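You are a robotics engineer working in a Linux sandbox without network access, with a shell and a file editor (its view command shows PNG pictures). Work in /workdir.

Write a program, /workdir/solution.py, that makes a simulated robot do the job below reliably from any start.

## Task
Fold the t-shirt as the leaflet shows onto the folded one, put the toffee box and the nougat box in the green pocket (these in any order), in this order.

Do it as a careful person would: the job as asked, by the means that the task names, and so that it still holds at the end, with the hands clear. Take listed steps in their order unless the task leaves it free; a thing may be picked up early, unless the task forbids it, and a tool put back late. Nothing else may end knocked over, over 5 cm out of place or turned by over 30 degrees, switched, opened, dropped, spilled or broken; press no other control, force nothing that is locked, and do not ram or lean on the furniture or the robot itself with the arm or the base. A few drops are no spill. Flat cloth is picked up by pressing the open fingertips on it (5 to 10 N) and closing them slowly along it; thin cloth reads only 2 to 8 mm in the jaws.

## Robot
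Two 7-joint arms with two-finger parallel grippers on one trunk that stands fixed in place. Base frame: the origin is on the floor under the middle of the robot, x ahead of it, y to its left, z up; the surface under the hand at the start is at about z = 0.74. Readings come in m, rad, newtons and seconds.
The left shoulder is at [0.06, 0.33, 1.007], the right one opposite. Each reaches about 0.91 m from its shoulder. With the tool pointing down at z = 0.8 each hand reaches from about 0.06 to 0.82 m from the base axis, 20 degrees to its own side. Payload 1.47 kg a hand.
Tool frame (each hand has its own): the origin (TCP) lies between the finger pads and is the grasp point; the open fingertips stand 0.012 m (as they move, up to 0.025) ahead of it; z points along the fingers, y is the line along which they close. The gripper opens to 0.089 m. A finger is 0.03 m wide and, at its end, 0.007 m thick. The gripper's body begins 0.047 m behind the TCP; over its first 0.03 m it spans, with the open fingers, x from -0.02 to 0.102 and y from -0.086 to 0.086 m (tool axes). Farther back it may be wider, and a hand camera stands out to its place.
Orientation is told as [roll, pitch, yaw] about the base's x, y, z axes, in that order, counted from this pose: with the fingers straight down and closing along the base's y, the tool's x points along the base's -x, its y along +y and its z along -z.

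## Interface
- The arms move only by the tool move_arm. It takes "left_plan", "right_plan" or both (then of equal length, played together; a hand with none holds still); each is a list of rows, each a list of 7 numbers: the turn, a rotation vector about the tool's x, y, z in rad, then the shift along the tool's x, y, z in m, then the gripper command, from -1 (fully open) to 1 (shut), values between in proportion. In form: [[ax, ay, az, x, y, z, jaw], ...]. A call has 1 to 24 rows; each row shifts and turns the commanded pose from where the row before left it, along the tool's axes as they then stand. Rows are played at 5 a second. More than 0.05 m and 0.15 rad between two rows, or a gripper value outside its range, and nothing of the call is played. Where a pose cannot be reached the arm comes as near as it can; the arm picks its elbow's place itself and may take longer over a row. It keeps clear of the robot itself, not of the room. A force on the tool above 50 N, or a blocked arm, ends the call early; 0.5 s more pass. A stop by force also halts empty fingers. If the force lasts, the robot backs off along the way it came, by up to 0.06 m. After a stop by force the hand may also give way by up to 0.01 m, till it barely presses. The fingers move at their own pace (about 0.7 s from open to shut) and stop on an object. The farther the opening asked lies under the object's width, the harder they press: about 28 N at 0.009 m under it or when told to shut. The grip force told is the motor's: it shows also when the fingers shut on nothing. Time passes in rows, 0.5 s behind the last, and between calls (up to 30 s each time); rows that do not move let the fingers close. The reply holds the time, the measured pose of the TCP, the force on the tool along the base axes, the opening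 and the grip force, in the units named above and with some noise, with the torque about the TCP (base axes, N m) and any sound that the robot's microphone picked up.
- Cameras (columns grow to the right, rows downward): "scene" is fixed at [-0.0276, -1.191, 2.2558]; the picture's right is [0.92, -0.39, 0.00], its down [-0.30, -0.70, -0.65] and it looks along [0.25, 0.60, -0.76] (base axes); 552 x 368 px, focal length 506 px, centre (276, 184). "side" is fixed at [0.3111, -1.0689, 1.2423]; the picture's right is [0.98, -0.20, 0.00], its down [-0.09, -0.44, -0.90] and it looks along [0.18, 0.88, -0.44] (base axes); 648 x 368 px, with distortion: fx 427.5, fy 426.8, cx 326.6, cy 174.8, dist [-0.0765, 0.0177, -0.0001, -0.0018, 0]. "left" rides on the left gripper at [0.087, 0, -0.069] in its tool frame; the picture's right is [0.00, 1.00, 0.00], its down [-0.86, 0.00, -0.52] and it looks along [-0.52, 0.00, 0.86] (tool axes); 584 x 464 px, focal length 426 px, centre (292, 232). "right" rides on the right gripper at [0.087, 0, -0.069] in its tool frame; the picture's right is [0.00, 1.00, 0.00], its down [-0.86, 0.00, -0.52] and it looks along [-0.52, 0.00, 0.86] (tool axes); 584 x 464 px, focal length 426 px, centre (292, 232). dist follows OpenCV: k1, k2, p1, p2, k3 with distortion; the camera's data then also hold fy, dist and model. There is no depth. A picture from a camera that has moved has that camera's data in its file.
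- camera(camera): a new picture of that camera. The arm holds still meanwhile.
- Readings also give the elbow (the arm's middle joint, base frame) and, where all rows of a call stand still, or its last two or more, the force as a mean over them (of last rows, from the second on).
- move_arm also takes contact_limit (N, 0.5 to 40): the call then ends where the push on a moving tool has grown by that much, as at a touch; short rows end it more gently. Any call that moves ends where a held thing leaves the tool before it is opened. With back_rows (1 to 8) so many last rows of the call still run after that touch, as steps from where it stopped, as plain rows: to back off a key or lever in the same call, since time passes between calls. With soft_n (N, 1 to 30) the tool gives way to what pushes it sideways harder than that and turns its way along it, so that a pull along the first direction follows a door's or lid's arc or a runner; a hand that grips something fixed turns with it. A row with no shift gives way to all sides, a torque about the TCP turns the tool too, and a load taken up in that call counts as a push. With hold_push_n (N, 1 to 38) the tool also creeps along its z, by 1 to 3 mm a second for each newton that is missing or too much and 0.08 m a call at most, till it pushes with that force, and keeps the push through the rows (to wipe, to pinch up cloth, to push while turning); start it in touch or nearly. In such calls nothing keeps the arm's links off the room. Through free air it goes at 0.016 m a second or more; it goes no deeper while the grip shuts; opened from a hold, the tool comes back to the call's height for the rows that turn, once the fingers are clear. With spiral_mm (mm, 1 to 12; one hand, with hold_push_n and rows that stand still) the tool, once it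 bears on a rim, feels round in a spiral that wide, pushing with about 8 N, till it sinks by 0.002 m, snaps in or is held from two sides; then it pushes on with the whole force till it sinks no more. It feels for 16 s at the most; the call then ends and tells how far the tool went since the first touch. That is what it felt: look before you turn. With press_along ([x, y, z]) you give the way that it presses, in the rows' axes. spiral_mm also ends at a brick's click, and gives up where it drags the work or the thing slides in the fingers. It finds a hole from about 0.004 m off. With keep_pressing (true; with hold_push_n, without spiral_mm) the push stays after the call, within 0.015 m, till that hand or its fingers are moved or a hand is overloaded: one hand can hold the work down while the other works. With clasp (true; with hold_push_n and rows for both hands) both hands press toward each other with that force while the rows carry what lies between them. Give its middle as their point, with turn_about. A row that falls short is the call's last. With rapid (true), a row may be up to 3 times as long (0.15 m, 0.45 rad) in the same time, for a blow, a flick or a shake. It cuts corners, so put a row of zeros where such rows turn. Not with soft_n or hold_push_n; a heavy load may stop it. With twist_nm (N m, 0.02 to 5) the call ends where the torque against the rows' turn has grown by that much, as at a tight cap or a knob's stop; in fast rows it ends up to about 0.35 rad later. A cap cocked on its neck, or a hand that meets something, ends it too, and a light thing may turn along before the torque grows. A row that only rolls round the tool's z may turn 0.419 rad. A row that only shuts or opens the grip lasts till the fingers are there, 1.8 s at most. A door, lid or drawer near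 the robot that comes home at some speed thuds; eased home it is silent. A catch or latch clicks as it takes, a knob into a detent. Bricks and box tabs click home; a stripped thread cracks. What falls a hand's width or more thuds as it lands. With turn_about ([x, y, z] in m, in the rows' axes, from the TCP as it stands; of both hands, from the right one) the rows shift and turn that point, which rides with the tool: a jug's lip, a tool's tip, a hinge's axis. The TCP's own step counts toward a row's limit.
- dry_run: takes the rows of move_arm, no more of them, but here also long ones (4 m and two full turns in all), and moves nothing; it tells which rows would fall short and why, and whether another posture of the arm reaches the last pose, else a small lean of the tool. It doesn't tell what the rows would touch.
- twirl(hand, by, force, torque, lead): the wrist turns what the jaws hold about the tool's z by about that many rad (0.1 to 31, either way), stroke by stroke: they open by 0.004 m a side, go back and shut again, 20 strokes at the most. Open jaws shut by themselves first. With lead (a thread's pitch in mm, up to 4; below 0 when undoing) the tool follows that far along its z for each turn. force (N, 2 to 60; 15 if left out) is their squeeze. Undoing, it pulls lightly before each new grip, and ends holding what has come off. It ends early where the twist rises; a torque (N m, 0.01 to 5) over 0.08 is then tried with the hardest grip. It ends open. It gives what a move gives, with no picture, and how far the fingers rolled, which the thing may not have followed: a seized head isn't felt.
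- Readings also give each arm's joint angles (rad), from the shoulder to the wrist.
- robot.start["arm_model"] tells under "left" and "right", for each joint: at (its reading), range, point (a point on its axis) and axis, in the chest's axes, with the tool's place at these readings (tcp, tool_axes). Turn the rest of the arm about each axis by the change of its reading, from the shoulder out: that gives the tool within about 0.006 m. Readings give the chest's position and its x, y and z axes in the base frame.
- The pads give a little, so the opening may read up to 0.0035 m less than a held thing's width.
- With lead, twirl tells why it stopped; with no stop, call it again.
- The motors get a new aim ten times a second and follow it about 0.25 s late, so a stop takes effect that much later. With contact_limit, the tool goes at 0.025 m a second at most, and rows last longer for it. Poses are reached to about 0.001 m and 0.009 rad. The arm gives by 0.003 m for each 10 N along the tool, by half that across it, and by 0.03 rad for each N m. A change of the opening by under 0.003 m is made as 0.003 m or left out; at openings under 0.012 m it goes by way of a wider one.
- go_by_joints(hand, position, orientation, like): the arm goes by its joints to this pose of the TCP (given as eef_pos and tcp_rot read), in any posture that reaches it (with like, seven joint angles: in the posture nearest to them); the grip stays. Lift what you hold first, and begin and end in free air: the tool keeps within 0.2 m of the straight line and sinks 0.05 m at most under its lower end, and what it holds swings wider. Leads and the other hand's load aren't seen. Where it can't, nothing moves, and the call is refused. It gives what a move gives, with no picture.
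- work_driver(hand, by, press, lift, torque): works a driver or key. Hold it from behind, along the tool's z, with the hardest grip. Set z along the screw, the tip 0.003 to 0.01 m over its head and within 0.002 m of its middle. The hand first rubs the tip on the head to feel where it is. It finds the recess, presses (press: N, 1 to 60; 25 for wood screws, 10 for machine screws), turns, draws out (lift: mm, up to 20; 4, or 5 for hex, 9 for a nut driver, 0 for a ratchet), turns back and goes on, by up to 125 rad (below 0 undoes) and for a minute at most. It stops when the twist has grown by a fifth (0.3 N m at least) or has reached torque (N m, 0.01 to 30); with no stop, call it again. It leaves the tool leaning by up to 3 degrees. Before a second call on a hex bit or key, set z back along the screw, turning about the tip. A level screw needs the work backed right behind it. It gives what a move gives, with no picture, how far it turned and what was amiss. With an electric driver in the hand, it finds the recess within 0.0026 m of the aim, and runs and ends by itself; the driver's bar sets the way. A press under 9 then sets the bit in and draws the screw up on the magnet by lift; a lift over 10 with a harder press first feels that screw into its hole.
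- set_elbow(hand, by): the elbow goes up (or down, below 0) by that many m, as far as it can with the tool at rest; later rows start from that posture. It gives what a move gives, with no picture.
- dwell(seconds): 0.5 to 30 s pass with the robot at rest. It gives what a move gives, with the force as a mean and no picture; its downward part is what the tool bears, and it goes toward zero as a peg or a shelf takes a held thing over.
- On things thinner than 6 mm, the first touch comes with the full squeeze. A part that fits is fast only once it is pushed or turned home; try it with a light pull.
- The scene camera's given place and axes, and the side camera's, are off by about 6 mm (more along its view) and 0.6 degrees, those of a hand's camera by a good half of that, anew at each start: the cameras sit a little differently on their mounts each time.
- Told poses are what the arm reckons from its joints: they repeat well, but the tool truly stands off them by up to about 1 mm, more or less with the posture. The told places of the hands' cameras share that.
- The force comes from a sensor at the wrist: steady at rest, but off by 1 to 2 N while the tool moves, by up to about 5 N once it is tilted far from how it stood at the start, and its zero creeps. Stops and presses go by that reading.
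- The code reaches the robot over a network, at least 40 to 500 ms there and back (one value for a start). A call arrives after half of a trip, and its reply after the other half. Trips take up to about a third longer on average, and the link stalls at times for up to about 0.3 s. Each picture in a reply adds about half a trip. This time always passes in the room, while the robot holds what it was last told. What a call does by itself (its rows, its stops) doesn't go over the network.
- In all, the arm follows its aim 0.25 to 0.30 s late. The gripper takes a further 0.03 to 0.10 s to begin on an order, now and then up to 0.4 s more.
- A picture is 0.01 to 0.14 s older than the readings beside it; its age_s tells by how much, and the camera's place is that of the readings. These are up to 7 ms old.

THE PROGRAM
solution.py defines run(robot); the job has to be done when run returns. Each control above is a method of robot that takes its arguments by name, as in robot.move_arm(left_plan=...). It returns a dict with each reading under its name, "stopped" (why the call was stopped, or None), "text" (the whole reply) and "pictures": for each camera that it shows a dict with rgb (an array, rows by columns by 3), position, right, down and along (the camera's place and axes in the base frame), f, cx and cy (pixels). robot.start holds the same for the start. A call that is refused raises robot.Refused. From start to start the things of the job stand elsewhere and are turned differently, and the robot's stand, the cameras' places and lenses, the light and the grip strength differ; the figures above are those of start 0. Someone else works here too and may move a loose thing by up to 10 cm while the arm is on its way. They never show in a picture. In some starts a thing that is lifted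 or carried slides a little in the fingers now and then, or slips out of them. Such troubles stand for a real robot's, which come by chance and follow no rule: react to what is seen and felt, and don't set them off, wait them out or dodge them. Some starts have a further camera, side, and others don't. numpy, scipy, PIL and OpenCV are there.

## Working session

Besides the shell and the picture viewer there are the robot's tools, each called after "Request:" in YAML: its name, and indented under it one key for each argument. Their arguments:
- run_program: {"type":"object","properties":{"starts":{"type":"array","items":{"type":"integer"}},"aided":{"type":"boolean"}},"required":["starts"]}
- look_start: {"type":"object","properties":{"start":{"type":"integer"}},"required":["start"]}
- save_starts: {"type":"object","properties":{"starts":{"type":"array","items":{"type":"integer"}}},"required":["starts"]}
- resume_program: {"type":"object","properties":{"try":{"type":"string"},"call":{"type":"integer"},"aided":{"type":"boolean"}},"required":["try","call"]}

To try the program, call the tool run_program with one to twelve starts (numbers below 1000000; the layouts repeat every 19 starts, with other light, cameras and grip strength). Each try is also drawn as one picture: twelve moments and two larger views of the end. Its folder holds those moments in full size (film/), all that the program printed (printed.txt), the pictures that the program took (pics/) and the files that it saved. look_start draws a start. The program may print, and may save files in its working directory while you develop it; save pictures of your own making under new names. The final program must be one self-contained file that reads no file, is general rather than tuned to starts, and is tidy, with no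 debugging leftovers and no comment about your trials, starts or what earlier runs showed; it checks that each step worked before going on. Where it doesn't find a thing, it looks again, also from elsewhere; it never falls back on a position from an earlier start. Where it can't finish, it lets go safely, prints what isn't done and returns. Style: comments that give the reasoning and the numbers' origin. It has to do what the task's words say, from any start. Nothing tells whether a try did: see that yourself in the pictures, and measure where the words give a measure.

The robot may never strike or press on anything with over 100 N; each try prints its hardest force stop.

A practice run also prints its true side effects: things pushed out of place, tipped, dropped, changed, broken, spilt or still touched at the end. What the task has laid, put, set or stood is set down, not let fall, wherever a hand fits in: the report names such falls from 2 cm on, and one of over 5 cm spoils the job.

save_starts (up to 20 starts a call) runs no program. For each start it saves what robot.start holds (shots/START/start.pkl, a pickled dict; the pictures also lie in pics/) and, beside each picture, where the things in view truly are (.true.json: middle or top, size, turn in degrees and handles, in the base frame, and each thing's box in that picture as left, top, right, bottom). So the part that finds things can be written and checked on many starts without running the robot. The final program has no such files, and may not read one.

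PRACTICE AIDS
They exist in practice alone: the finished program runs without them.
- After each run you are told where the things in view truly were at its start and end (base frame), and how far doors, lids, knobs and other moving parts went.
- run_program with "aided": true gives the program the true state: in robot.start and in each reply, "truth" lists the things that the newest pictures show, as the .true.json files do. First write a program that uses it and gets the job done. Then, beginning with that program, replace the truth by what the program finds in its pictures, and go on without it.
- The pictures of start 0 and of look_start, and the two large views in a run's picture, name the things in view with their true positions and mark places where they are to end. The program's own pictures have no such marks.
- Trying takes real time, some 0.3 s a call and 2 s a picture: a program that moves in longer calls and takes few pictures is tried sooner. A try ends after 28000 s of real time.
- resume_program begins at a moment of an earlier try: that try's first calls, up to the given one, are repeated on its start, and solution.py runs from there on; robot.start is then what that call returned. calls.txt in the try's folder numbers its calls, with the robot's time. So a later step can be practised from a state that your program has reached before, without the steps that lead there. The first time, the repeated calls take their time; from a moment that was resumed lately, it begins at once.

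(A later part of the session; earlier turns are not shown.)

View /workdir/v/a.png

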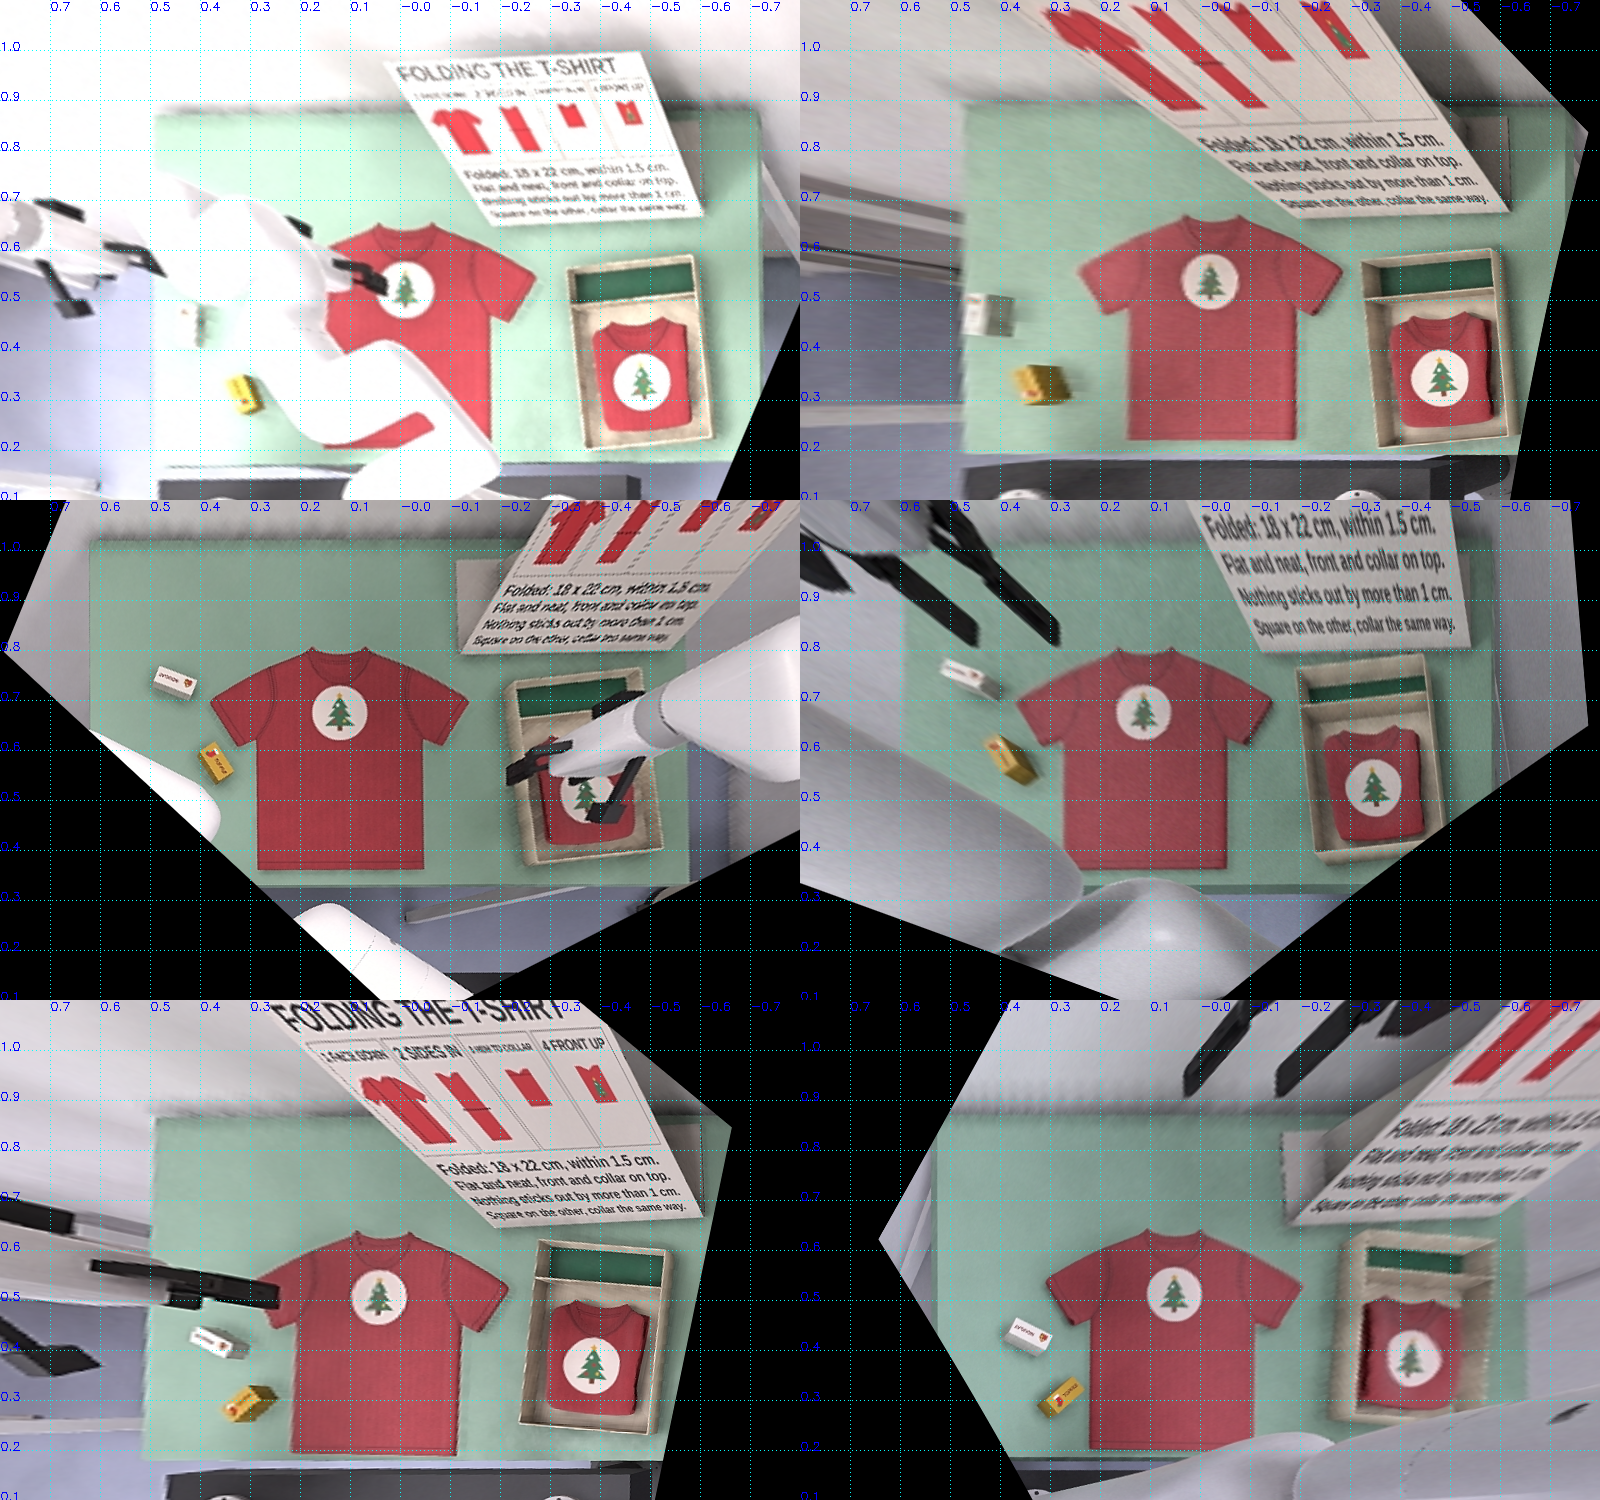

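```bash
cd /workdir; cat > lib0.py <<'E'
import numpy as np, cv2, time
from scipy.spatial.transform import Rotation as Rot
HANDS=('left','right')
DOWN=np.diag([-1.,1.,-1.])
def rot(yaw=0.,lean=(0,0)):
    """yaw in degrees; lean: horizontal vector (deg) toward which the fingers point"""
    v=np.radians(np.array([lean[1],-lean[0],0.]))
    return Rot.from_rotvec(v).as_matrix()@Rot.from_euler('z',yaw,degrees=True).as_matrix()@DOWN
def jaw(w): return float(np.clip(1-2*w/0.089,-1,1))
class Rig:
    def __init__(s,robot):
        s.robot=robot; s.r=robot.start
        s.w={h:(s.r[h+'_finger_gap'] if s.r[h+'_finger_gap']>0.012 else 0.) for h in HANDS}
    def pose(s,h):
        return np.array(s.r[h+'_eef_pos']), Rot.from_euler('xyz',s.r[h+'_tcp_rot']).as_matrix()@DOWN
    def rows(s,h,way):
        p,R=s.pose(h); out=[]
        for q,Q,w in way:
            out.append([*Rot.from_matrix(R.T@Q).as_rotvec(),*(R.T@(q-p)),jaw(w)]); p,R=q,Q
        return [[float(x) for x in r] for r in out]
    def show(s,tag):
        r=s.r
        print(tag,'t',r['time'],'stop',r['stopped'])
        for h in HANDS:
            print('   ',h,r[h+'_eef_pos'],np.round(np.degrees(r[h+'_tcp_rot']),1),'F',r[h+'_force'],'gap',r[h+'_finger_gap'],r[h+'_gripper_force'],'q',r[h+'_joint angles'])
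    def play(s,ways,tag='',**kw):
        n=len(next(iter(ways.values())))
        for i in range(0,n,24):
            s.r=s.robot.move_arm(**{h+'_plan':s.rows(h,w[i:i+24]) for h,w in ways.items()},**kw)
            for h,w in ways.items(): s.w[h]=w[i:i+24][-1][2]
            if s.r['stopped']: break
        s.show(tag)
        return s.r
    def path(s,keys,step=0.04,turn=0.13,tag='',**kw):
        """keys: list of {hand:(p,R,w)} ; None keeps"""
        hs=list(keys[0]); cur={h:(*s.pose(h),s.w[h]) for h in hs}; ways={h:[] for h in hs}
        for k in keys:
            nxt={h:tuple(c if v is None else v for c,v in zip(cur[h],k[h])) for h in hs}
            rv={h:Rot.from_matrix(nxt[h][1]@cur[h][1].T).as_rotvec() for h in hs}
            n=max(1,*[int(np.ceil(max(np.linalg.norm(np.array(nxt[h][0])-cur[h][0])/step,np.linalg.norm(rv[h])/turn))) for h in hs],k.get('n',1))
            for i in range(1,n+1):
                t=i/n
                for h in hs:
                    ways[h].append((np.array(cur[h][0])*(1-t)+np.array(nxt[h][0])*t,Rot.from_rotvec(rv[h]*t).as_matrix()@cur[h][1],cur[h][2]*(1-t)+nxt[h][2]*t))
            cur=nxt
        return s.play(ways,tag,**kw)
    def go(s,n=1,step=0.04,tag='',kw={},**k):
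        return s.path([dict(k)] if n==1 else [Key(k,n)],step=step,tag=tag,**kw)
    def pic(s,*cams):
        out=[s.robot.camera(camera=c)['pictures'][c] for c in cams]
        return out
class Key(dict):
    def __init__(s,d,n): super().__init__(d); s.n=n
    def get(s,k,d=None): return s.n if k=='n' else super().get(k,d)
def truth(r,name):
    return next((t for t in r.get('truth',[]) if t['name']==name),None)
E
cat > e1.py <<'E'
def run(robot):
    g=Rig(robot); t0=time.time()
    print(type(robot.start.get('truth')), str(robot.start.get('truth'))[:300])
    for a in (90,180,270):
        g.go(left=([.42,.22,1.0],rot(a),.05),right=([.42,-.25,1.0],rot(-a),.05),tag='turn')
    print(g.r['text']); print(g.r.keys(), list(g.r.get('pictures',{})), time.time()-t0)
    yc=-.03; xs=.60
    g.go(left=([xs,yc+.16,.78],None,.05),right=([xs,yc-.16,.78],None,.05),tag='above')
    g.pic('left','right')
    g.go(left=([xs,yc+.16,.74],None,.05),right=([xs,yc-.16,.74],None,.05),step=.005,tag='touch',kw=dict(contact_limit=3))
    print(g.r['text'])
    g.go(n=4,left=(None,None,.05),right=(None,None,.05),tag='press',kw=dict(hold_push_n=7))
    g.go(n=10,left=(None,None,0),right=(None,None,0),tag='close',kw=dict(hold_push_n=7))
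    print(g.r['text'], time.time()-t0)
    g.pic('left','right','side')
    g.go(left=([xs-.02,yc+.16,.85],None,0),right=([xs-.02,yc-.16,.85],None,0),step=.02,tag='lift')
    g.pic('left','right','side')
    g.go(left=([.45,yc+.16,1.2],None,0),right=([.45,yc-.16,1.2],None,0),step=.03,tag='lift')
    g.pic('left','right','side','scene')
    print(time.time()-t0)
E
cat lib0.py e1.py > solution.py
```

```text
(no output)
```

Request:
run_program:
  starts: [0]
  aided: true

```text
start 0: the program ran to its end; ended at 26 s after 21 calls; force stops 0; side effects: tee is still touched; picture: runs/002_start0/film.png
truly, at the start (base frame, m): red t-shirt middle [0.451, -0.03, 0.742], its own corners (two of the hem, then the upper outer ends) [[0.219, 0.137, 0.742], [0.22, -0.196, 0.742], [0.566, -0.282, 0.743], [0.566, 0.223, 0.743]], the middle of its top edge [0.654, -0.03, 0.742], 100% lying open; toffee box middle [0.327, 0.28, 0.751], turned 23.0 degrees; green pocket top [0.54, -0.488, 0.744], turned -84.0 degrees; nougat box middle [0.463, 0.385, 0.75], turned 177.0 degrees; gift tray middle [0.399, -0.501, 0.754], turned -84.0 degrees; folded red t-shirt middle [0.361, -0.504, 0.754], turned -85.0 degrees
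truly, at the end (base frame, m): red t-shirt middle [0.445, -0.025, 1.041], its own corners (two of the hem, then the upper outer ends) [[0.423, 0.138, 0.819], [0.426, -0.184, 0.817], [0.42, -0.257, 1.143], [0.428, 0.213, 1.154]], the middle of its top edge [0.478, -0.028, 1.144], 17% lying open; toffee box middle [0.327, 0.28, 0.751], turned 23.0 degrees; green pocket top [0.54, -0.488, 0.744], turned -84.0 degrees; nougat box middle [0.463, 0.385, 0.75], turned 177.0 degrees
ts allow a turn about the tool's z of: [1.745, -5.411]
chest position: [-0.0003, 0.0001, 1.007]
chest axes: [[1.0, 0.0, 0.0001], [0.0, 1.0, 0.0], [-0.0001, 0.0, 1.0]]
stopped in row 5 (right hand): the force on the tool changed by as much as was asked; the commanded pose now lies on the row's line, as far along as the tool got
press t 15.6 stop None
    left [0.6007, 0.1287, 0.7639] [ -0.1  -0.1 -90.1] F [-1.7, 0.7, 7.8] gap 0.0504 2.0 q [0.426, 0.63, -0.079, 1.778, 0.072, 0.737, 1.878]
    right [0.6013, -0.19, 0.7653] [ 0.2  0.1 90.1] F [-0.3, 0.1, 6.5] gap 0.0499 1.4 q [0.41, 0.585, -0.171, 1.861, 0.145, 0.712, 1.726]
close t 20.2 stop None
    left [0.6003, 0.1279, 0.7661] [  0.4  -0.1 -90. ] F [-1.4, -0.7, 6.4] gap 0.0036 28.2 q [0.429, 0.621, -0.082, 1.789, 0.07, 0.726, 1.883]
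    right [0.6016, -0.1894, 0.7674] [-0.2 -0.1 90.1] F [-1.6, 0.4, 6.4] gap 0.0031 28.3 q [0.41, 0.578, -0.171, 1.868, 0.147, 0.703, 1.724]
time: 20.2
left_eef_pos: [0.6003, 0.1279, 0.7661]
left_tcp_rot: [0.007, -0.002, -1.571]
left_force: [-1.4, -0.7, 6.4]
left_mean force: [-1.82, -0.41, 7.21]
left_torque: [0.03, 0.12, 0.01]
left_finger_gap: 0.0036
left_gripper_force: 28.2
left_joint angles: [0.429, 0.621, -0.082, 1.789, 0.07, 0.726, 1.883]
left_elbow: [0.2548, 0.2451, 1.215]
right_eef_pos: [0.6016, -0.1894, 0.7674]
right_tcp_rot: [-0.003, -0.002, 1.573]
right_force: [-1.6, 0.4, 6.4]
right_mean force: [-1.96, 0.3, 7.3]
right_torque: [0.0, 0.09, -0.02]
right_finger_gap: 0.0031
right_gripper_force: 28.3
right_joint angles: [0.41, 0.578, -0.171, 1.868, 0.147, 0.703, 1.724]
right_elbow: [0.25, -0.2572, 1.2241]
left joints allow a turn about the tool's z of: [5.585, -1.745]
right joints allow a turn about the tool's z of: [1.745, -5.411]
chest position: [-0.0005, 0.0001, 1.007]
chest axes: [[1.0, 0.0, 0.0003], [0.0, 1.0, 0.0], [-0.0003, 0.0, 1.0]] 52.838141679763794
lift t 22.8 stop None
    left [0.5804, 0.1318, 0.8447] [  0.1  -0.1 -89.9] F [0.0, -1.0, 0.2] gap 0.0036 27.9 q [0.452, 0.426, -0.098, 1.847, 0.052, 0.869, 1.901]
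    right [0.5791, -0.19, 0.8454] [-0.1 -0.1 90.1] F [0.0, 1.1, -0.3] gap 0.0031 28.1 q [0.449, 0.372, -0.201, 1.932, 0.098, 0.845, 1.766]
lift t 26.1 stop None
    left [0.4496, 0.1294, 1.1999] [  0.   0. -90.] F [0.4, -0.4, -0.2] gap 0.0036 28.0 q [0.513, -0.035, -0.035, 1.403, -0.002, 1.773, 2.049]
    right [0.45, -0.1881, 1.1996] [ 0.   0.  90.1] F [0.5, 0.6, -1.0] gap 0.0031 28.2 q [0.501, -0.119, -0.134, 1.494, -0.016, 1.765, 1.932]
100.38407158851624
```

```bash
cd /workdir; ls runs/002_start0 runs/002_start0/*/; cat runs/002_start0/calls.txt | cut -c1-200; head -60 runs/002_start0/printed.txt | cut -c1-400
```

```text
runs/002_start0:
calls.txt
film
film.png
pics
printed.txt
solution.py

runs/002_start0/film/:
00_0s.png
01_6s.png
02_6s.png
03_12s.png
04_12s.png
05_20s.png
06_20s.png
07_26s.png
08_26s.png
09_26s.png
10_26s.png
11_26s.png

runs/002_start0/pics/:
000_left.json
000_left.png
000_right.json
000_right.png
000_scene.json
000_scene.png
000_side.json
000_side.png
007_left.json
007_left.png
008_right.json
008_right.png
013_left.json
013_left.png
014_right.json
014_right.png
015_side.json
015_side.png
017_left.json
017_left.png
018_right.json
018_right.png
019_side.json
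019_side.png
022_left.json
022_left.png
023_right.json
023_right.png
024_side.json
024_side.png
025_scene.json
025_scene.png
1 3.2 s move_arm
2 6.3 s move_arm
3 9.5 s move_arm
4 12.5 s move_arm
5 12.5 s camera
6 12.6 s camera
7 14.2 s move_arm
8 15.6 s move_arm
9 20.2 s move_arm
10 20.2 s camera
11 20.3 s camera
12 20.4 s camera
13 22.8 s move_arm
14 22.8 s camera
15 22.9 s camera
16 22.9 s camera
17 26.1 s move_arm
18 26.2 s camera
19 26.2 s camera
20 26.3 s camera
21 26.4 s camera
<class 'list'> [{'name': 'red t-shirt', 'centre': [0.451, -0.03, 0.742], 'corners': [[0.219, 0.137, 0.742], [0.22, -0.196, 0.742], [0.566, -0.282, 0.743], [0.566, 0.223, 0.743]], 'top_z': 0.748, 'own_corners': [[0.219, 0.137, 0.742], [0.22, -0.196, 0.742], [0.566, -0.282, 0.743], [0.566, 0.223, 0.743]], 'lies_open
turn t 3.2 stop None
    left [0.4198, 0.2203, 1.0012] [-0.2  0.  90.2] F [0.2, 0.4, 0.5] gap 0.0497 0.1 q [0.916, -0.401, -0.538, 2.279, -0.216, 1.216, -1.079]
    right [0.4202, -0.2506, 1.0007] [  0.    0.  -90.1] F [-0.2, 0.4, -0.2] gap 0.0497 0.0 q [0.984, -0.469, -0.654, 2.295, -0.295, 1.243, -1.087]
turn t 6.3 stop None
    left [0.4203, 0.2197, 0.9992] [-2.000e-01 -1.000e-01  1.798e+02] F [0.0, -0.4, 0.0] gap 0.0497 0.0 q [0.656, -0.351, -0.316, 2.281, -0.117, 1.199, 0.398]
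    right [0.4209, -0.2504, 0.9993] [  -0.2    0.  -179.9] F [0.0, 0.3, -0.3] gap 0.0497 0.0 q [0.677, -0.394, -0.403, 2.304, -0.159, 1.206, 0.358]
turn t 9.5 stop None
    left [0.4199, 0.2204, 1.0002] [  0.1   0.  -89.9] F [0.2, -0.1, 0.1] gap 0.0497 0.1 q [0.433, -0.339, -0.12, 2.283, -0.044, 1.194, 1.908]
    right [0.4192, -0.2498, 1.0009] [ 0.1  0.1 90. ] F [-0.2, -0.3, -0.4] gap 0.0497 0.0 q [0.415, -0.37, -0.171, 2.304, -0.068, 1.204, 1.852]
time: 9.5
left_eef_pos: [0.4199, 0.2204, 1.0002]
left_tcp_rot: [0.002, 0.0, -1.569]
left_force: [0.2, -0.1, 0.1]
left_torque: [0.02, 0.02, 0.0]
left_finger_gap: 0.0497
left_gripper_force: 0.1
left_joint angles: [0.433, -0.339, -0.12, 2.283, -0.044, 1.194, 1.908]
left_elbow: [0.0188, 0.356, 1.3009]
right_eef_pos: [0.4192, -0.2498, 1.0009]
right_tcp_rot: [0.002, 0.001, 1.571]
right_force: [-0.2, -0.3, -0.4]
right_torque: [0.06, -0.04, 0.0]
right_finger_gap: 0.0497
right_gripper_force: 0.0
right_joint angles: [0.415, -0.37, -0.171, 2.304, -0.068, 1.204, 1.852]
right_elbow: [0.011, -0.3612, 1.2988]
left joints allow a turn about the tool's z of: [5.934, -1.222]
right joints allow a turn about the tool's z of: [1.222, -5.934]
chest position: [-0.0002, 0.0001, 1.007]
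chest axes: [[1.0, 0.0, 0.0], [0.0, 1.0, 0.0], [0.0, 0.0, 1.0]]
dict_keys(['stopped', 'text', 'time', 'left_eef_pos', 'left_tcp_rot', 'left_force', 'left_torque', 'left_finger_gap', 'left_gripper_force', 'left_joint angles', 'left_elbow', 'right_eef_pos', 'right_tcp_rot', 'right_force', 'right_torque', 'right_finger_gap', 'right_gripper_force', 'right_joint angles', 'right_elbow', "left joints allow a turn about the tool's z of", "right joints allow a turn abo
above t 12.5 stop None
    left [0.5996, 0.1289, 0.7808] [  0.1   0.  -90. ] F [0.0, -0.3, 0.2] gap 0.0497 0.1 q [0.429, 0.592, -0.082, 1.787, 0.065, 0.764, 1.885]
    right [0.6003, -0.1902, 0.7797] [ 0.1  0.1 90.1] F [0.1, 0.3, 0.0] gap 0.0497 0.1 q [0.415, 0.552, -0.176, 1.866, 0.134, 0.737, 1.733]
touch t 14.2 stop stopped in row 5 (right hand): the force on the tool changed by as much as was asked; the commanded pose now lies on the row's line, as far along as the tool got
    left [0.5994, 0.1291, 0.7654] [  0.   0. -90.] F [0.2, -0.3, 0.4] gap 0.0497 0.0 q [0.428, 0.623, -0.08, 1.787, 0.07, 0.733, 1.881]
    right [0.6014, -0.1898, 0.7659] [ 0.2  0.1 90.1] F [-0.5, -0.1, 1.1] gap 0.0497 0.6 q [0.412, 0.583, -0.171, 1.861, 0.143, 0.714, 1.728]
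time: 14.2
left_eef_pos: [0.5994, 0.1291, 0.7654]
left_tcp_rot: [0.0, 0.0, -1.571]
left_force: [0.2, -0.3, 0.4]
left_torque: [0.05, 0.03, 0.0]
left_finger_gap: 0.0497
left_gripper_force: 0.0
left_joint angles: [0.428, 0.623, -0.08, 1.787, 0.07, 0.733, 1.881]
left_elbow: [0.256, 0.245, 1.2149]
right_eef_pos: [0.6014, -0.1898, 0.7659]
right_tcp_rot: [0.003, 0.001, 1.572]
right_force: [-0.5, -0.1, 1.1]
right_torque: [-0.01, 0.03, 0.01]
right_finger_gap: 0.0497
right_gripper_force: 0.6
right_joint angles: [0.412, 0.583, -0.171, 1.861, 0.143, 0.714, 1.728]
right_elbow: [0.251, -0.256, 1.223]
left joints allow a turn about the tool's z of: [5.585, -1.745]
right joints allow a turn about the tool's z of: [1.745, -5.411]
chest position: [-0.0003, 0.0001, 1.007]
chest axes: [[1.0, 0.0, 0.0001], [0.0, 1.0, 0.0], [-0.0001, 0.0, 1.0]]
stopped in row 5 (right hand): the force on the tool changed by as much as was asked; the commanded pose now lies on the row's line, as far along as the tool got
```

View /workdir/runs/002_start0/film.png

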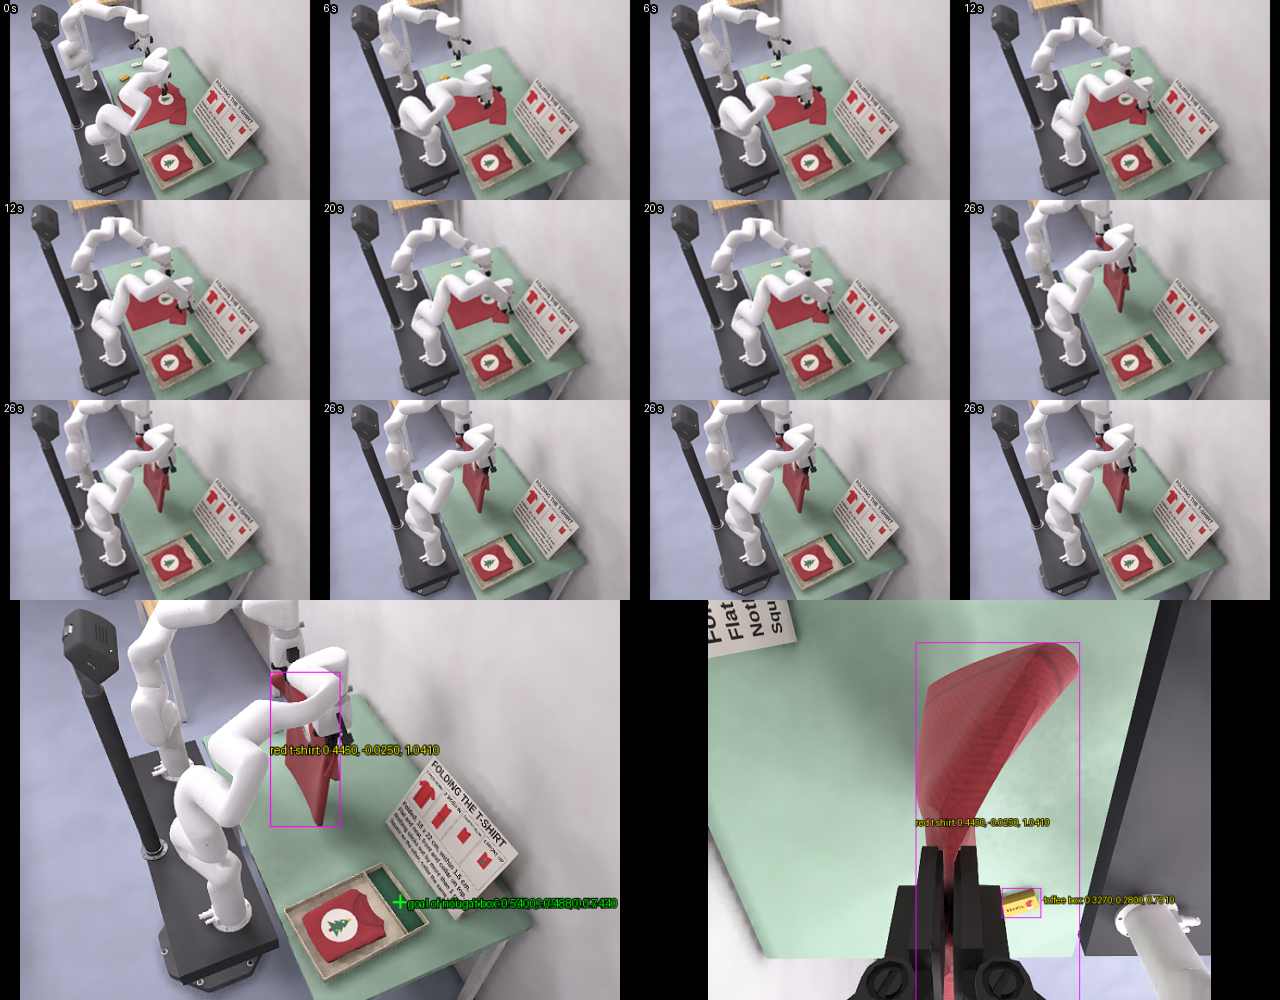

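```bash
cd /workdir; cat > mont.py <<'E'
import sys,cv2,glob,numpy as np,os
def mont(fs,out,cols=3,w=540):
    ims=[]
    for f in fs:
        im=cv2.imread(f) if isinstance(f,str) else f
        h=int(w*.8); s=min(w/im.shape[1],h/im.shape[0]); im=cv2.resize(im,None,fx=s,fy=s,interpolation=cv2.INTER_AREA if s<1 else cv2.INTER_CUBIC)
        c=np.zeros((h,w,3),np.uint8); c[:im.shape[0],:im.shape[1]]=im[:h,:w]
        if isinstance(f,str): cv2.putText(c,os.path.basename(f)[:-4],(3,16),0,.55,(0,255,255),2)
        ims.append(c)
    while len(ims)%cols: ims.append(ims[0]*0)
    cv2.imwrite(out,np.vstack([np.hstack(ims[i:i+cols]) for i in range(0,len(ims),cols)]))
if __name__=='__main__':
    d=sorted(glob.glob('/workdir/runs/'+sys.argv[1]+'*'))[-1]
    pats=sys.argv[4:] or ['*']
    fs=[f for p in pats for f in sorted(glob.glob(d+'/pics/'+p+'.png')) if not os.path.basename(f).startswith('000')]
    mont(fs,'/workdir/v/a.png',int(sys.argv[2]),int(sys.argv[3]))
E
python3 mont.py 002 4 400
```

```text
(no output)
```

View /workdir/v/a.png

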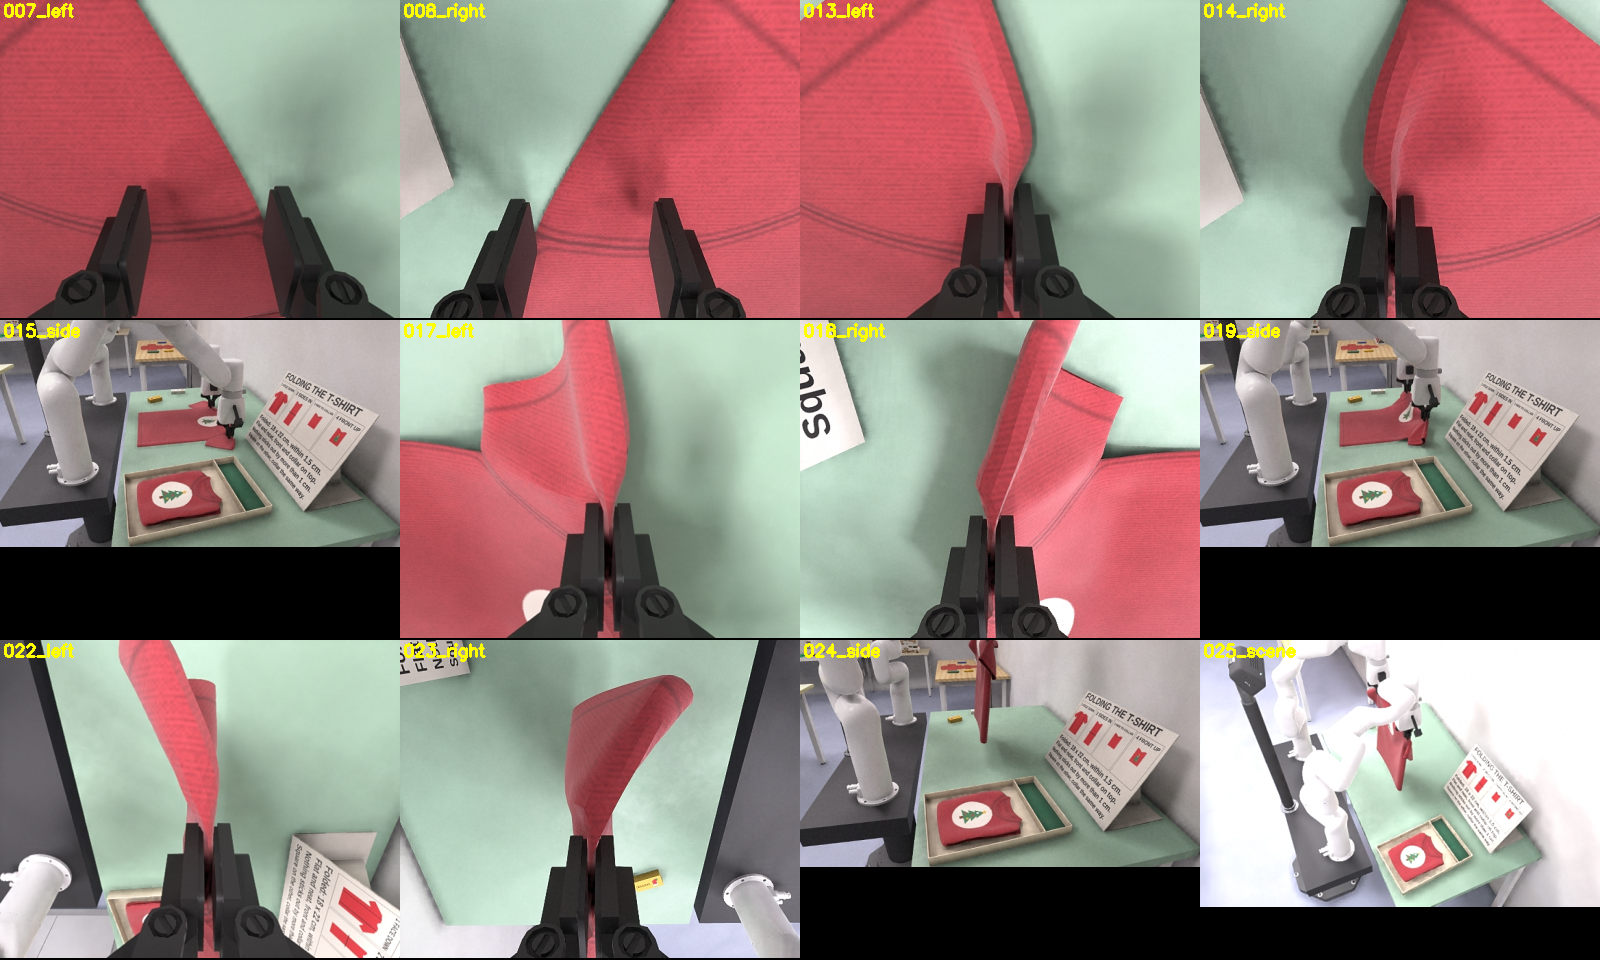

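```bash
cd /workdir; cat > e2.py <<'E'
def tr(g,tag=''):
    t=truth(g.r,'red t-shirt'); print('TRUTH',tag,t and {k:v for k,v in t.items() if k not in('name','corners','box')})
def run(robot):
    g=Rig(robot); t0=time.time()
    yc=-.03
    def both(x,z,w=0,d=.16,R=(None,None)): return dict(left=([x,yc+d,z],R[0],w),right=([x,yc-d,z],R[1],w))
    g.path([both(.62,1.15)],step=.03,tag='fwd')
    g.path([both(.60,1.11),both(.55,1.05),both(.27,.79),both(.255,.77)],step=.02,tag='lay')
    g.pic('side'); tr(g)
    g.go(n=4,**both(.255,.772,.04),tag='open')
    g.pic('left','right')
    g.path([both(.255,.85,.04),both(.25,1.0,.04,.25)],tag='up')
    g.pic('side'); tr(g)
    g.go(left=([.3,.45,1.1],None,.089),right=([.45,-.2,1.15],rot(90,(0,-10)),.089))
    g.pic('right')
    print(time.time()-t0)
E
cat lib0.py e2.py > solution.py
```

```text
(no output)
```

Request:
resume_program:
  try: "002_start0"
  call: 17
  aided: true

```text
start 0: the program ran to its end; ended at 48 s after 11 calls; force stops 0; side effects: none; picture: runs/003_start0/film.png
truly, at the start (base frame, m): red t-shirt middle [0.451, -0.03, 0.742], its own corners (two of the hem, then the upper outer ends) [[0.219, 0.137, 0.742], [0.22, -0.196, 0.742], [0.566, -0.282, 0.743], [0.566, 0.223, 0.743]], the middle of its top edge [0.654, -0.03, 0.742], 100% lying open; toffee box middle [0.327, 0.28, 0.751], turned 23.0 degrees; green pocket top [0.54, -0.488, 0.744], turned -84.0 degrees; nougat box middle [0.463, 0.385, 0.75], turned 177.0 degrees; gift tray middle [0.399, -0.501, 0.754], turned -84.0 degrees; folded red t-shirt middle [0.361, -0.504, 0.754], turned -85.0 degrees
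truly, at the end (base frame, m): red t-shirt middle [0.384, -0.026, 0.745], its own corners (two of the hem, then the upper outer ends) [[0.604, 0.134, 0.742], [0.6, -0.183, 0.753], [0.297, -0.239, 0.741], [0.263, 0.21, 0.746]], the middle of its top edge [0.294, -0.032, 0.746], 87% lying open; toffee box middle [0.327, 0.28, 0.751], turned 23.0 degrees; green pocket top [0.54, -0.488, 0.744], turned -84.0 degrees; nougat box middle [0.463, 0.385, 0.75], turned 177.0 degrees
fwd t 28.7 stop None
    left [0.62, 0.1306, 1.15] [  0.1  -0.1 -90. ] F [0.2, -0.5, -0.1] gap 0.0036 28.2 q [0.367, 0.702, -0.082, 0.489, 0.058, 1.951, 1.897]
    right [0.619, -0.1901, 1.1505] [-0.1  0.  90.1] F [-0.5, 0.8, -0.5] gap 0.0031 27.7 q [0.347, 0.503, -0.192, 0.829, 0.094, 1.815, 1.773]
lay t 36.4 stop None
    left [0.255, 0.1295, 0.7701] [  0.3  -0.1 -89.9] F [0.6, -0.5, 1.2] gap 0.0036 27.8 q [0.684, -0.171, 0.131, 2.925, 0.054, 0.382, 2.337]
    right [0.2557, -0.1901, 0.7704] [ 0.   0.3 90.1] F [0.2, 0.5, 0.8] gap 0.0031 28.4 q [0.606, -0.314, 0.023, 3.051, 0.007, 0.407, 2.19]
TRUTH  {'centre': [0.384, -0.026, 0.745], 'top_z': 0.783, 'own_corners': [[0.604, 0.134, 0.742], [0.6, -0.183, 0.753], [0.297, -0.239, 0.741], [0.264, 0.211, 0.745]], 'lies_open': 0.87, 'neck': [0.295, -0.031, 0.751]}
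open t 43.3 stop None
    left [0.2548, 0.1298, 0.7709] [  0.2  -0.1 -89.9] F [0.1, -0.1, 0.1] gap 0.0403 0.1 q [0.684, -0.178, 0.131, 2.927, 0.056, 0.389, 2.335]
    right [0.2553, -0.1904, 0.7713] [ 0.   0.3 90.1] F [-0.3, 0.3, -0.3] gap 0.0401 0.1 q [0.606, -0.321, 0.023, 3.053, 0.009, 0.414, 2.19]
up t 45.4 stop None
    left [0.2515, 0.2212, 1.0004] [  0.2  -0.5 -90.1] F [0.3, 0.0, 0.3] gap 0.0403 0.0 q [0.595, -0.953, -0.059, 2.669, -0.044, 1.417, 2.138]
    right [0.2494, -0.2798, 0.9991] [-0.1  0.1 90. ] F [0.0, 0.1, 0.2] gap 0.0401 0.1 q [0.499, -1.066, -0.154, 2.705, -0.138, 1.499, 2.005]
TRUTH  {'centre': [0.384, -0.026, 0.745], 'top_z': 0.787, 'own_corners': [[0.604, 0.134, 0.742], [0.6, -0.183, 0.753], [0.297, -0.239, 0.741], [0.263, 0.21, 0.746]], 'lies_open': 0.87, 'neck': [0.294, -0.032, 0.746]}
 t 47.5 stop None
    left [0.2996, 0.45, 1.1009] [  0.   -0.4 -90.2] F [0.4, -0.3, 0.5] gap 0.0888 0.1 q [0.473, -0.892, -0.529, 2.229, -0.401, 1.719, 1.625]
    right [0.4504, -0.1981, 1.1507] [ 0.  10.2 90.1] F [0.1, 0.5, 0.1] gap 0.0888 0.0 q [0.555, -0.131, -0.115, 1.649, -0.178, 1.696, 1.995]
100.97281789779663
```

```bash
cd /workdir; python3 mont.py 003 3 540; cat runs/003*/printed.txt | cut -c1-300
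```

```text
fwd t 28.7 stop None
    left [0.62, 0.1306, 1.15] [  0.1  -0.1 -90. ] F [0.2, -0.5, -0.1] gap 0.0036 28.2 q [0.367, 0.702, -0.082, 0.489, 0.058, 1.951, 1.897]
    right [0.619, -0.1901, 1.1505] [-0.1  0.  90.1] F [-0.5, 0.8, -0.5] gap 0.0031 27.7 q [0.347, 0.503, -0.192, 0.829, 0.094, 1.815, 1.773]
lay t 36.4 stop None
    left [0.255, 0.1295, 0.7701] [  0.3  -0.1 -89.9] F [0.6, -0.5, 1.2] gap 0.0036 27.8 q [0.684, -0.171, 0.131, 2.925, 0.054, 0.382, 2.337]
    right [0.2557, -0.1901, 0.7704] [ 0.   0.3 90.1] F [0.2, 0.5, 0.8] gap 0.0031 28.4 q [0.606, -0.314, 0.023, 3.051, 0.007, 0.407, 2.19]
TRUTH  {'centre': [0.384, -0.026, 0.745], 'top_z': 0.783, 'own_corners': [[0.604, 0.134, 0.742], [0.6, -0.183, 0.753], [0.297, -0.239, 0.741], [0.264, 0.211, 0.745]], 'lies_open': 0.87, 'neck': [0.295, -0.031, 0.751]}
open t 43.3 stop None
    left [0.2548, 0.1298, 0.7709] [  0.2  -0.1 -89.9] F [0.1, -0.1, 0.1] gap 0.0403 0.1 q [0.684, -0.178, 0.131, 2.927, 0.056, 0.389, 2.335]
    right [0.2553, -0.1904, 0.7713] [ 0.   0.3 90.1] F [-0.3, 0.3, -0.3] gap 0.0401 0.1 q [0.606, -0.321, 0.023, 3.053, 0.009, 0.414, 2.19]
up t 45.4 stop None
    left [0.2515, 0.2212, 1.0004] [  0.2  -0.5 -90.1] F [0.3, 0.0, 0.3] gap 0.0403 0.0 q [0.595, -0.953, -0.059, 2.669, -0.044, 1.417, 2.138]
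    right [0.2494, -0.2798, 0.9991] [-0.1  0.1 90. ] F [0.0, 0.1, 0.2] gap 0.0401 0.1 q [0.499, -1.066, -0.154, 2.705, -0.138, 1.499, 2.005]
TRUTH  {'centre': [0.384, -0.026, 0.745], 'top_z': 0.787, 'own_corners': [[0.604, 0.134, 0.742], [0.6, -0.183, 0.753], [0.297, -0.239, 0.741], [0.263, 0.21, 0.746]], 'lies_open': 0.87, 'neck': [0.294, -0.032, 0.746]}
 t 47.5 stop None
    left [0.2996, 0.45, 1.1009] [  0.   -0.4 -90.2] F [0.4, -0.3, 0.5] gap 0.0888 0.1 q [0.473, -0.892, -0.529, 2.229, -0.401, 1.719, 1.625]
    right [0.4504, -0.1981, 1.1507] [ 0.  10.2 90.1] F [0.1, 0.5, 0.1] gap 0.0888 0.0 q [0.555, -0.131, -0.115, 1.649, -0.178, 1.696, 1.995]
100.97281789779663
```

View /workdir/v/a.png

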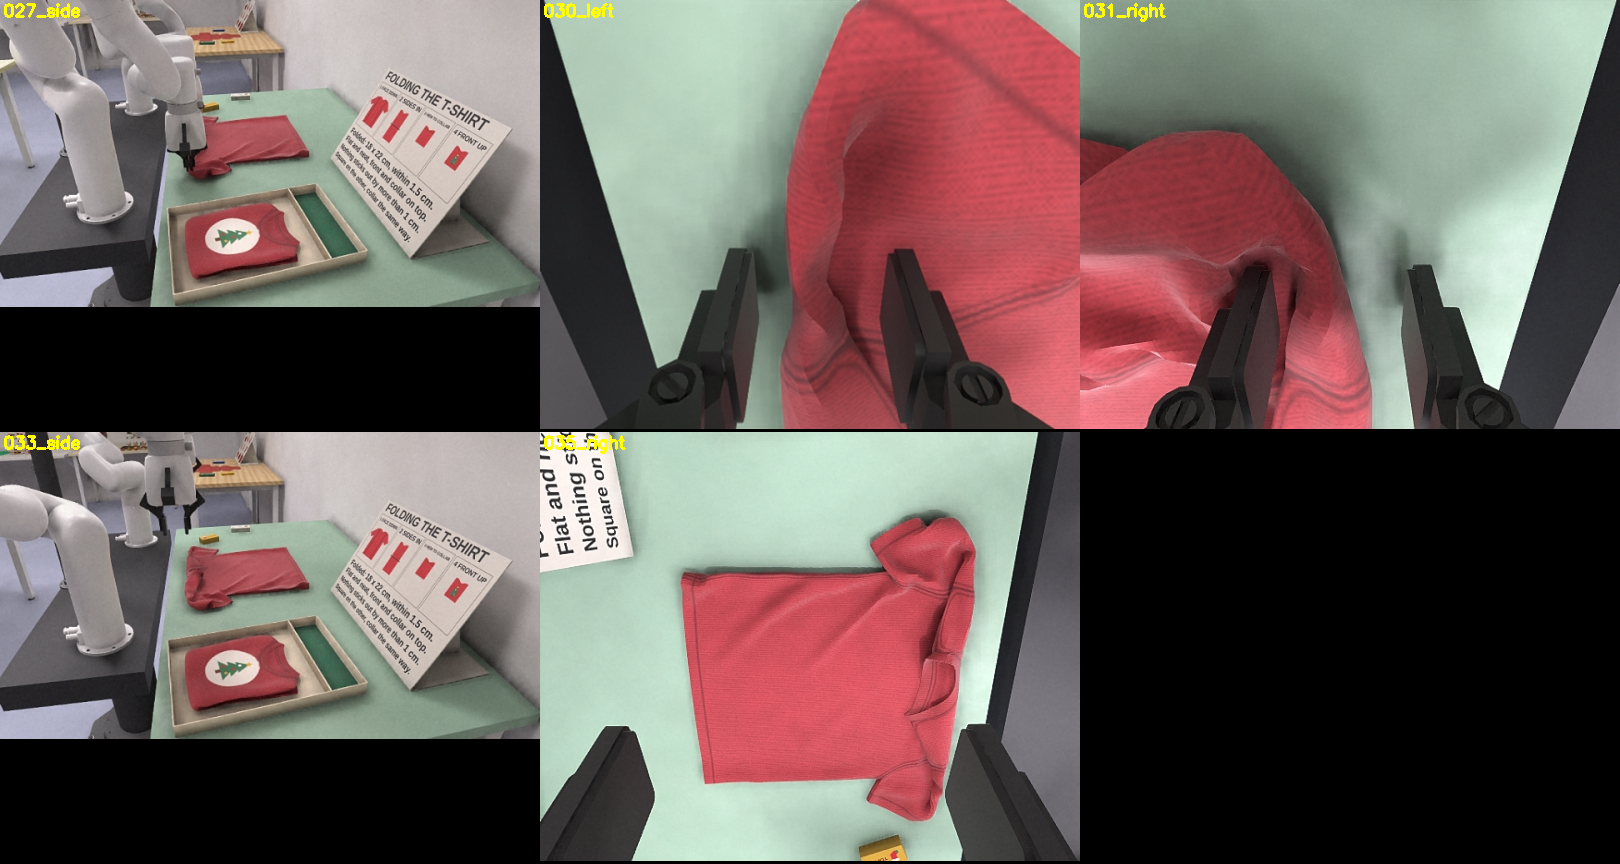

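```bash
cd /workdir; cat >> lib0.py <<'E'
def tr(g,tag=''):
    t=truth(g.r,'red t-shirt'); print('TRUTH',tag,t and {k:v for k,v in t.items() if k not in('name','corners','box')})
def pinch(g,pts,force=6,n=6):
    """pts: {hand:(xy,R,w)}"""
    g.go(tag='above',**{h:([*p,.80],R,w) for h,(p,R,w) in pts.items()})
    g.go(step=.02,**{h:([*p,.770],R,w) for h,(p,R,w) in pts.items()})
    g.go(n=3,tag='press',kw=dict(hold_push_n=force),**{h:(None,None,w) for h,(p,R,w) in pts.items()})
    g.go(n=n,tag='close',kw=dict(hold_push_n=force),**{h:(None,None,0) for h in pts})
E
cat > e3.py <<'E'
def run(robot):
    g=Rig(robot); t0=time.time()
    t=truth(g.r,'red t-shirt'); c=np.array(t['own_corners']); x0=c[0,0]; yc=c[:2,1].mean()
    A=yc<0
    angs=(135,270) if A else (90,180)
    for a in angs:
        g.go(left=([.35,.22,.95],rot(a),.035),right=([.35,-.22,.95],rot(-a),.035),tag='turn',kw=dict(turn=.145))
    if A:
        d=.148
        pinch(g,dict(left=([x0+.006,yc+d],None,.036),right=([x0+.001,yc-d],None,.026)))
        xg=x0+.004
    else:
        d=.158
        pinch(g,dict(left=([x0+.012,yc+d],None,.036),right=([x0+.004,yc-d],None,.036)))
        xg=x0+.01
    g.pic('left','right')
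    def both(x,z,w=0,R=(None,None)): return dict(left=([x,yc+d,z],R[0],w),right=([x,yc-d,z],R[1],w))
    g.path([both(xg+.02,.85),both(.27,1.22)],step=.04,tag='lift')
    g.pic('left','right','side'); tr(g)
    g.path([both(.20,1.22),both(.30,1.13),both(.62,.81),both(.68,.775)],step=.03,tag='lay')
    g.pic('left','right','side'); tr(g)
    g.path([Key(both(.68,.775,.04),2),both(.70,.80,.04),both(.62,1.0,.04)],tag='open')
    g.go(left=([.3,.45,1.1],None,.089),right=([.45,-.2,1.15],rot(90,(0,-10)),.089))
    g.pic('right'); tr(g)
    print(time.time()-t0)
E
cat lib0.py e3.py > solution.py
```

```text
(no output)
```

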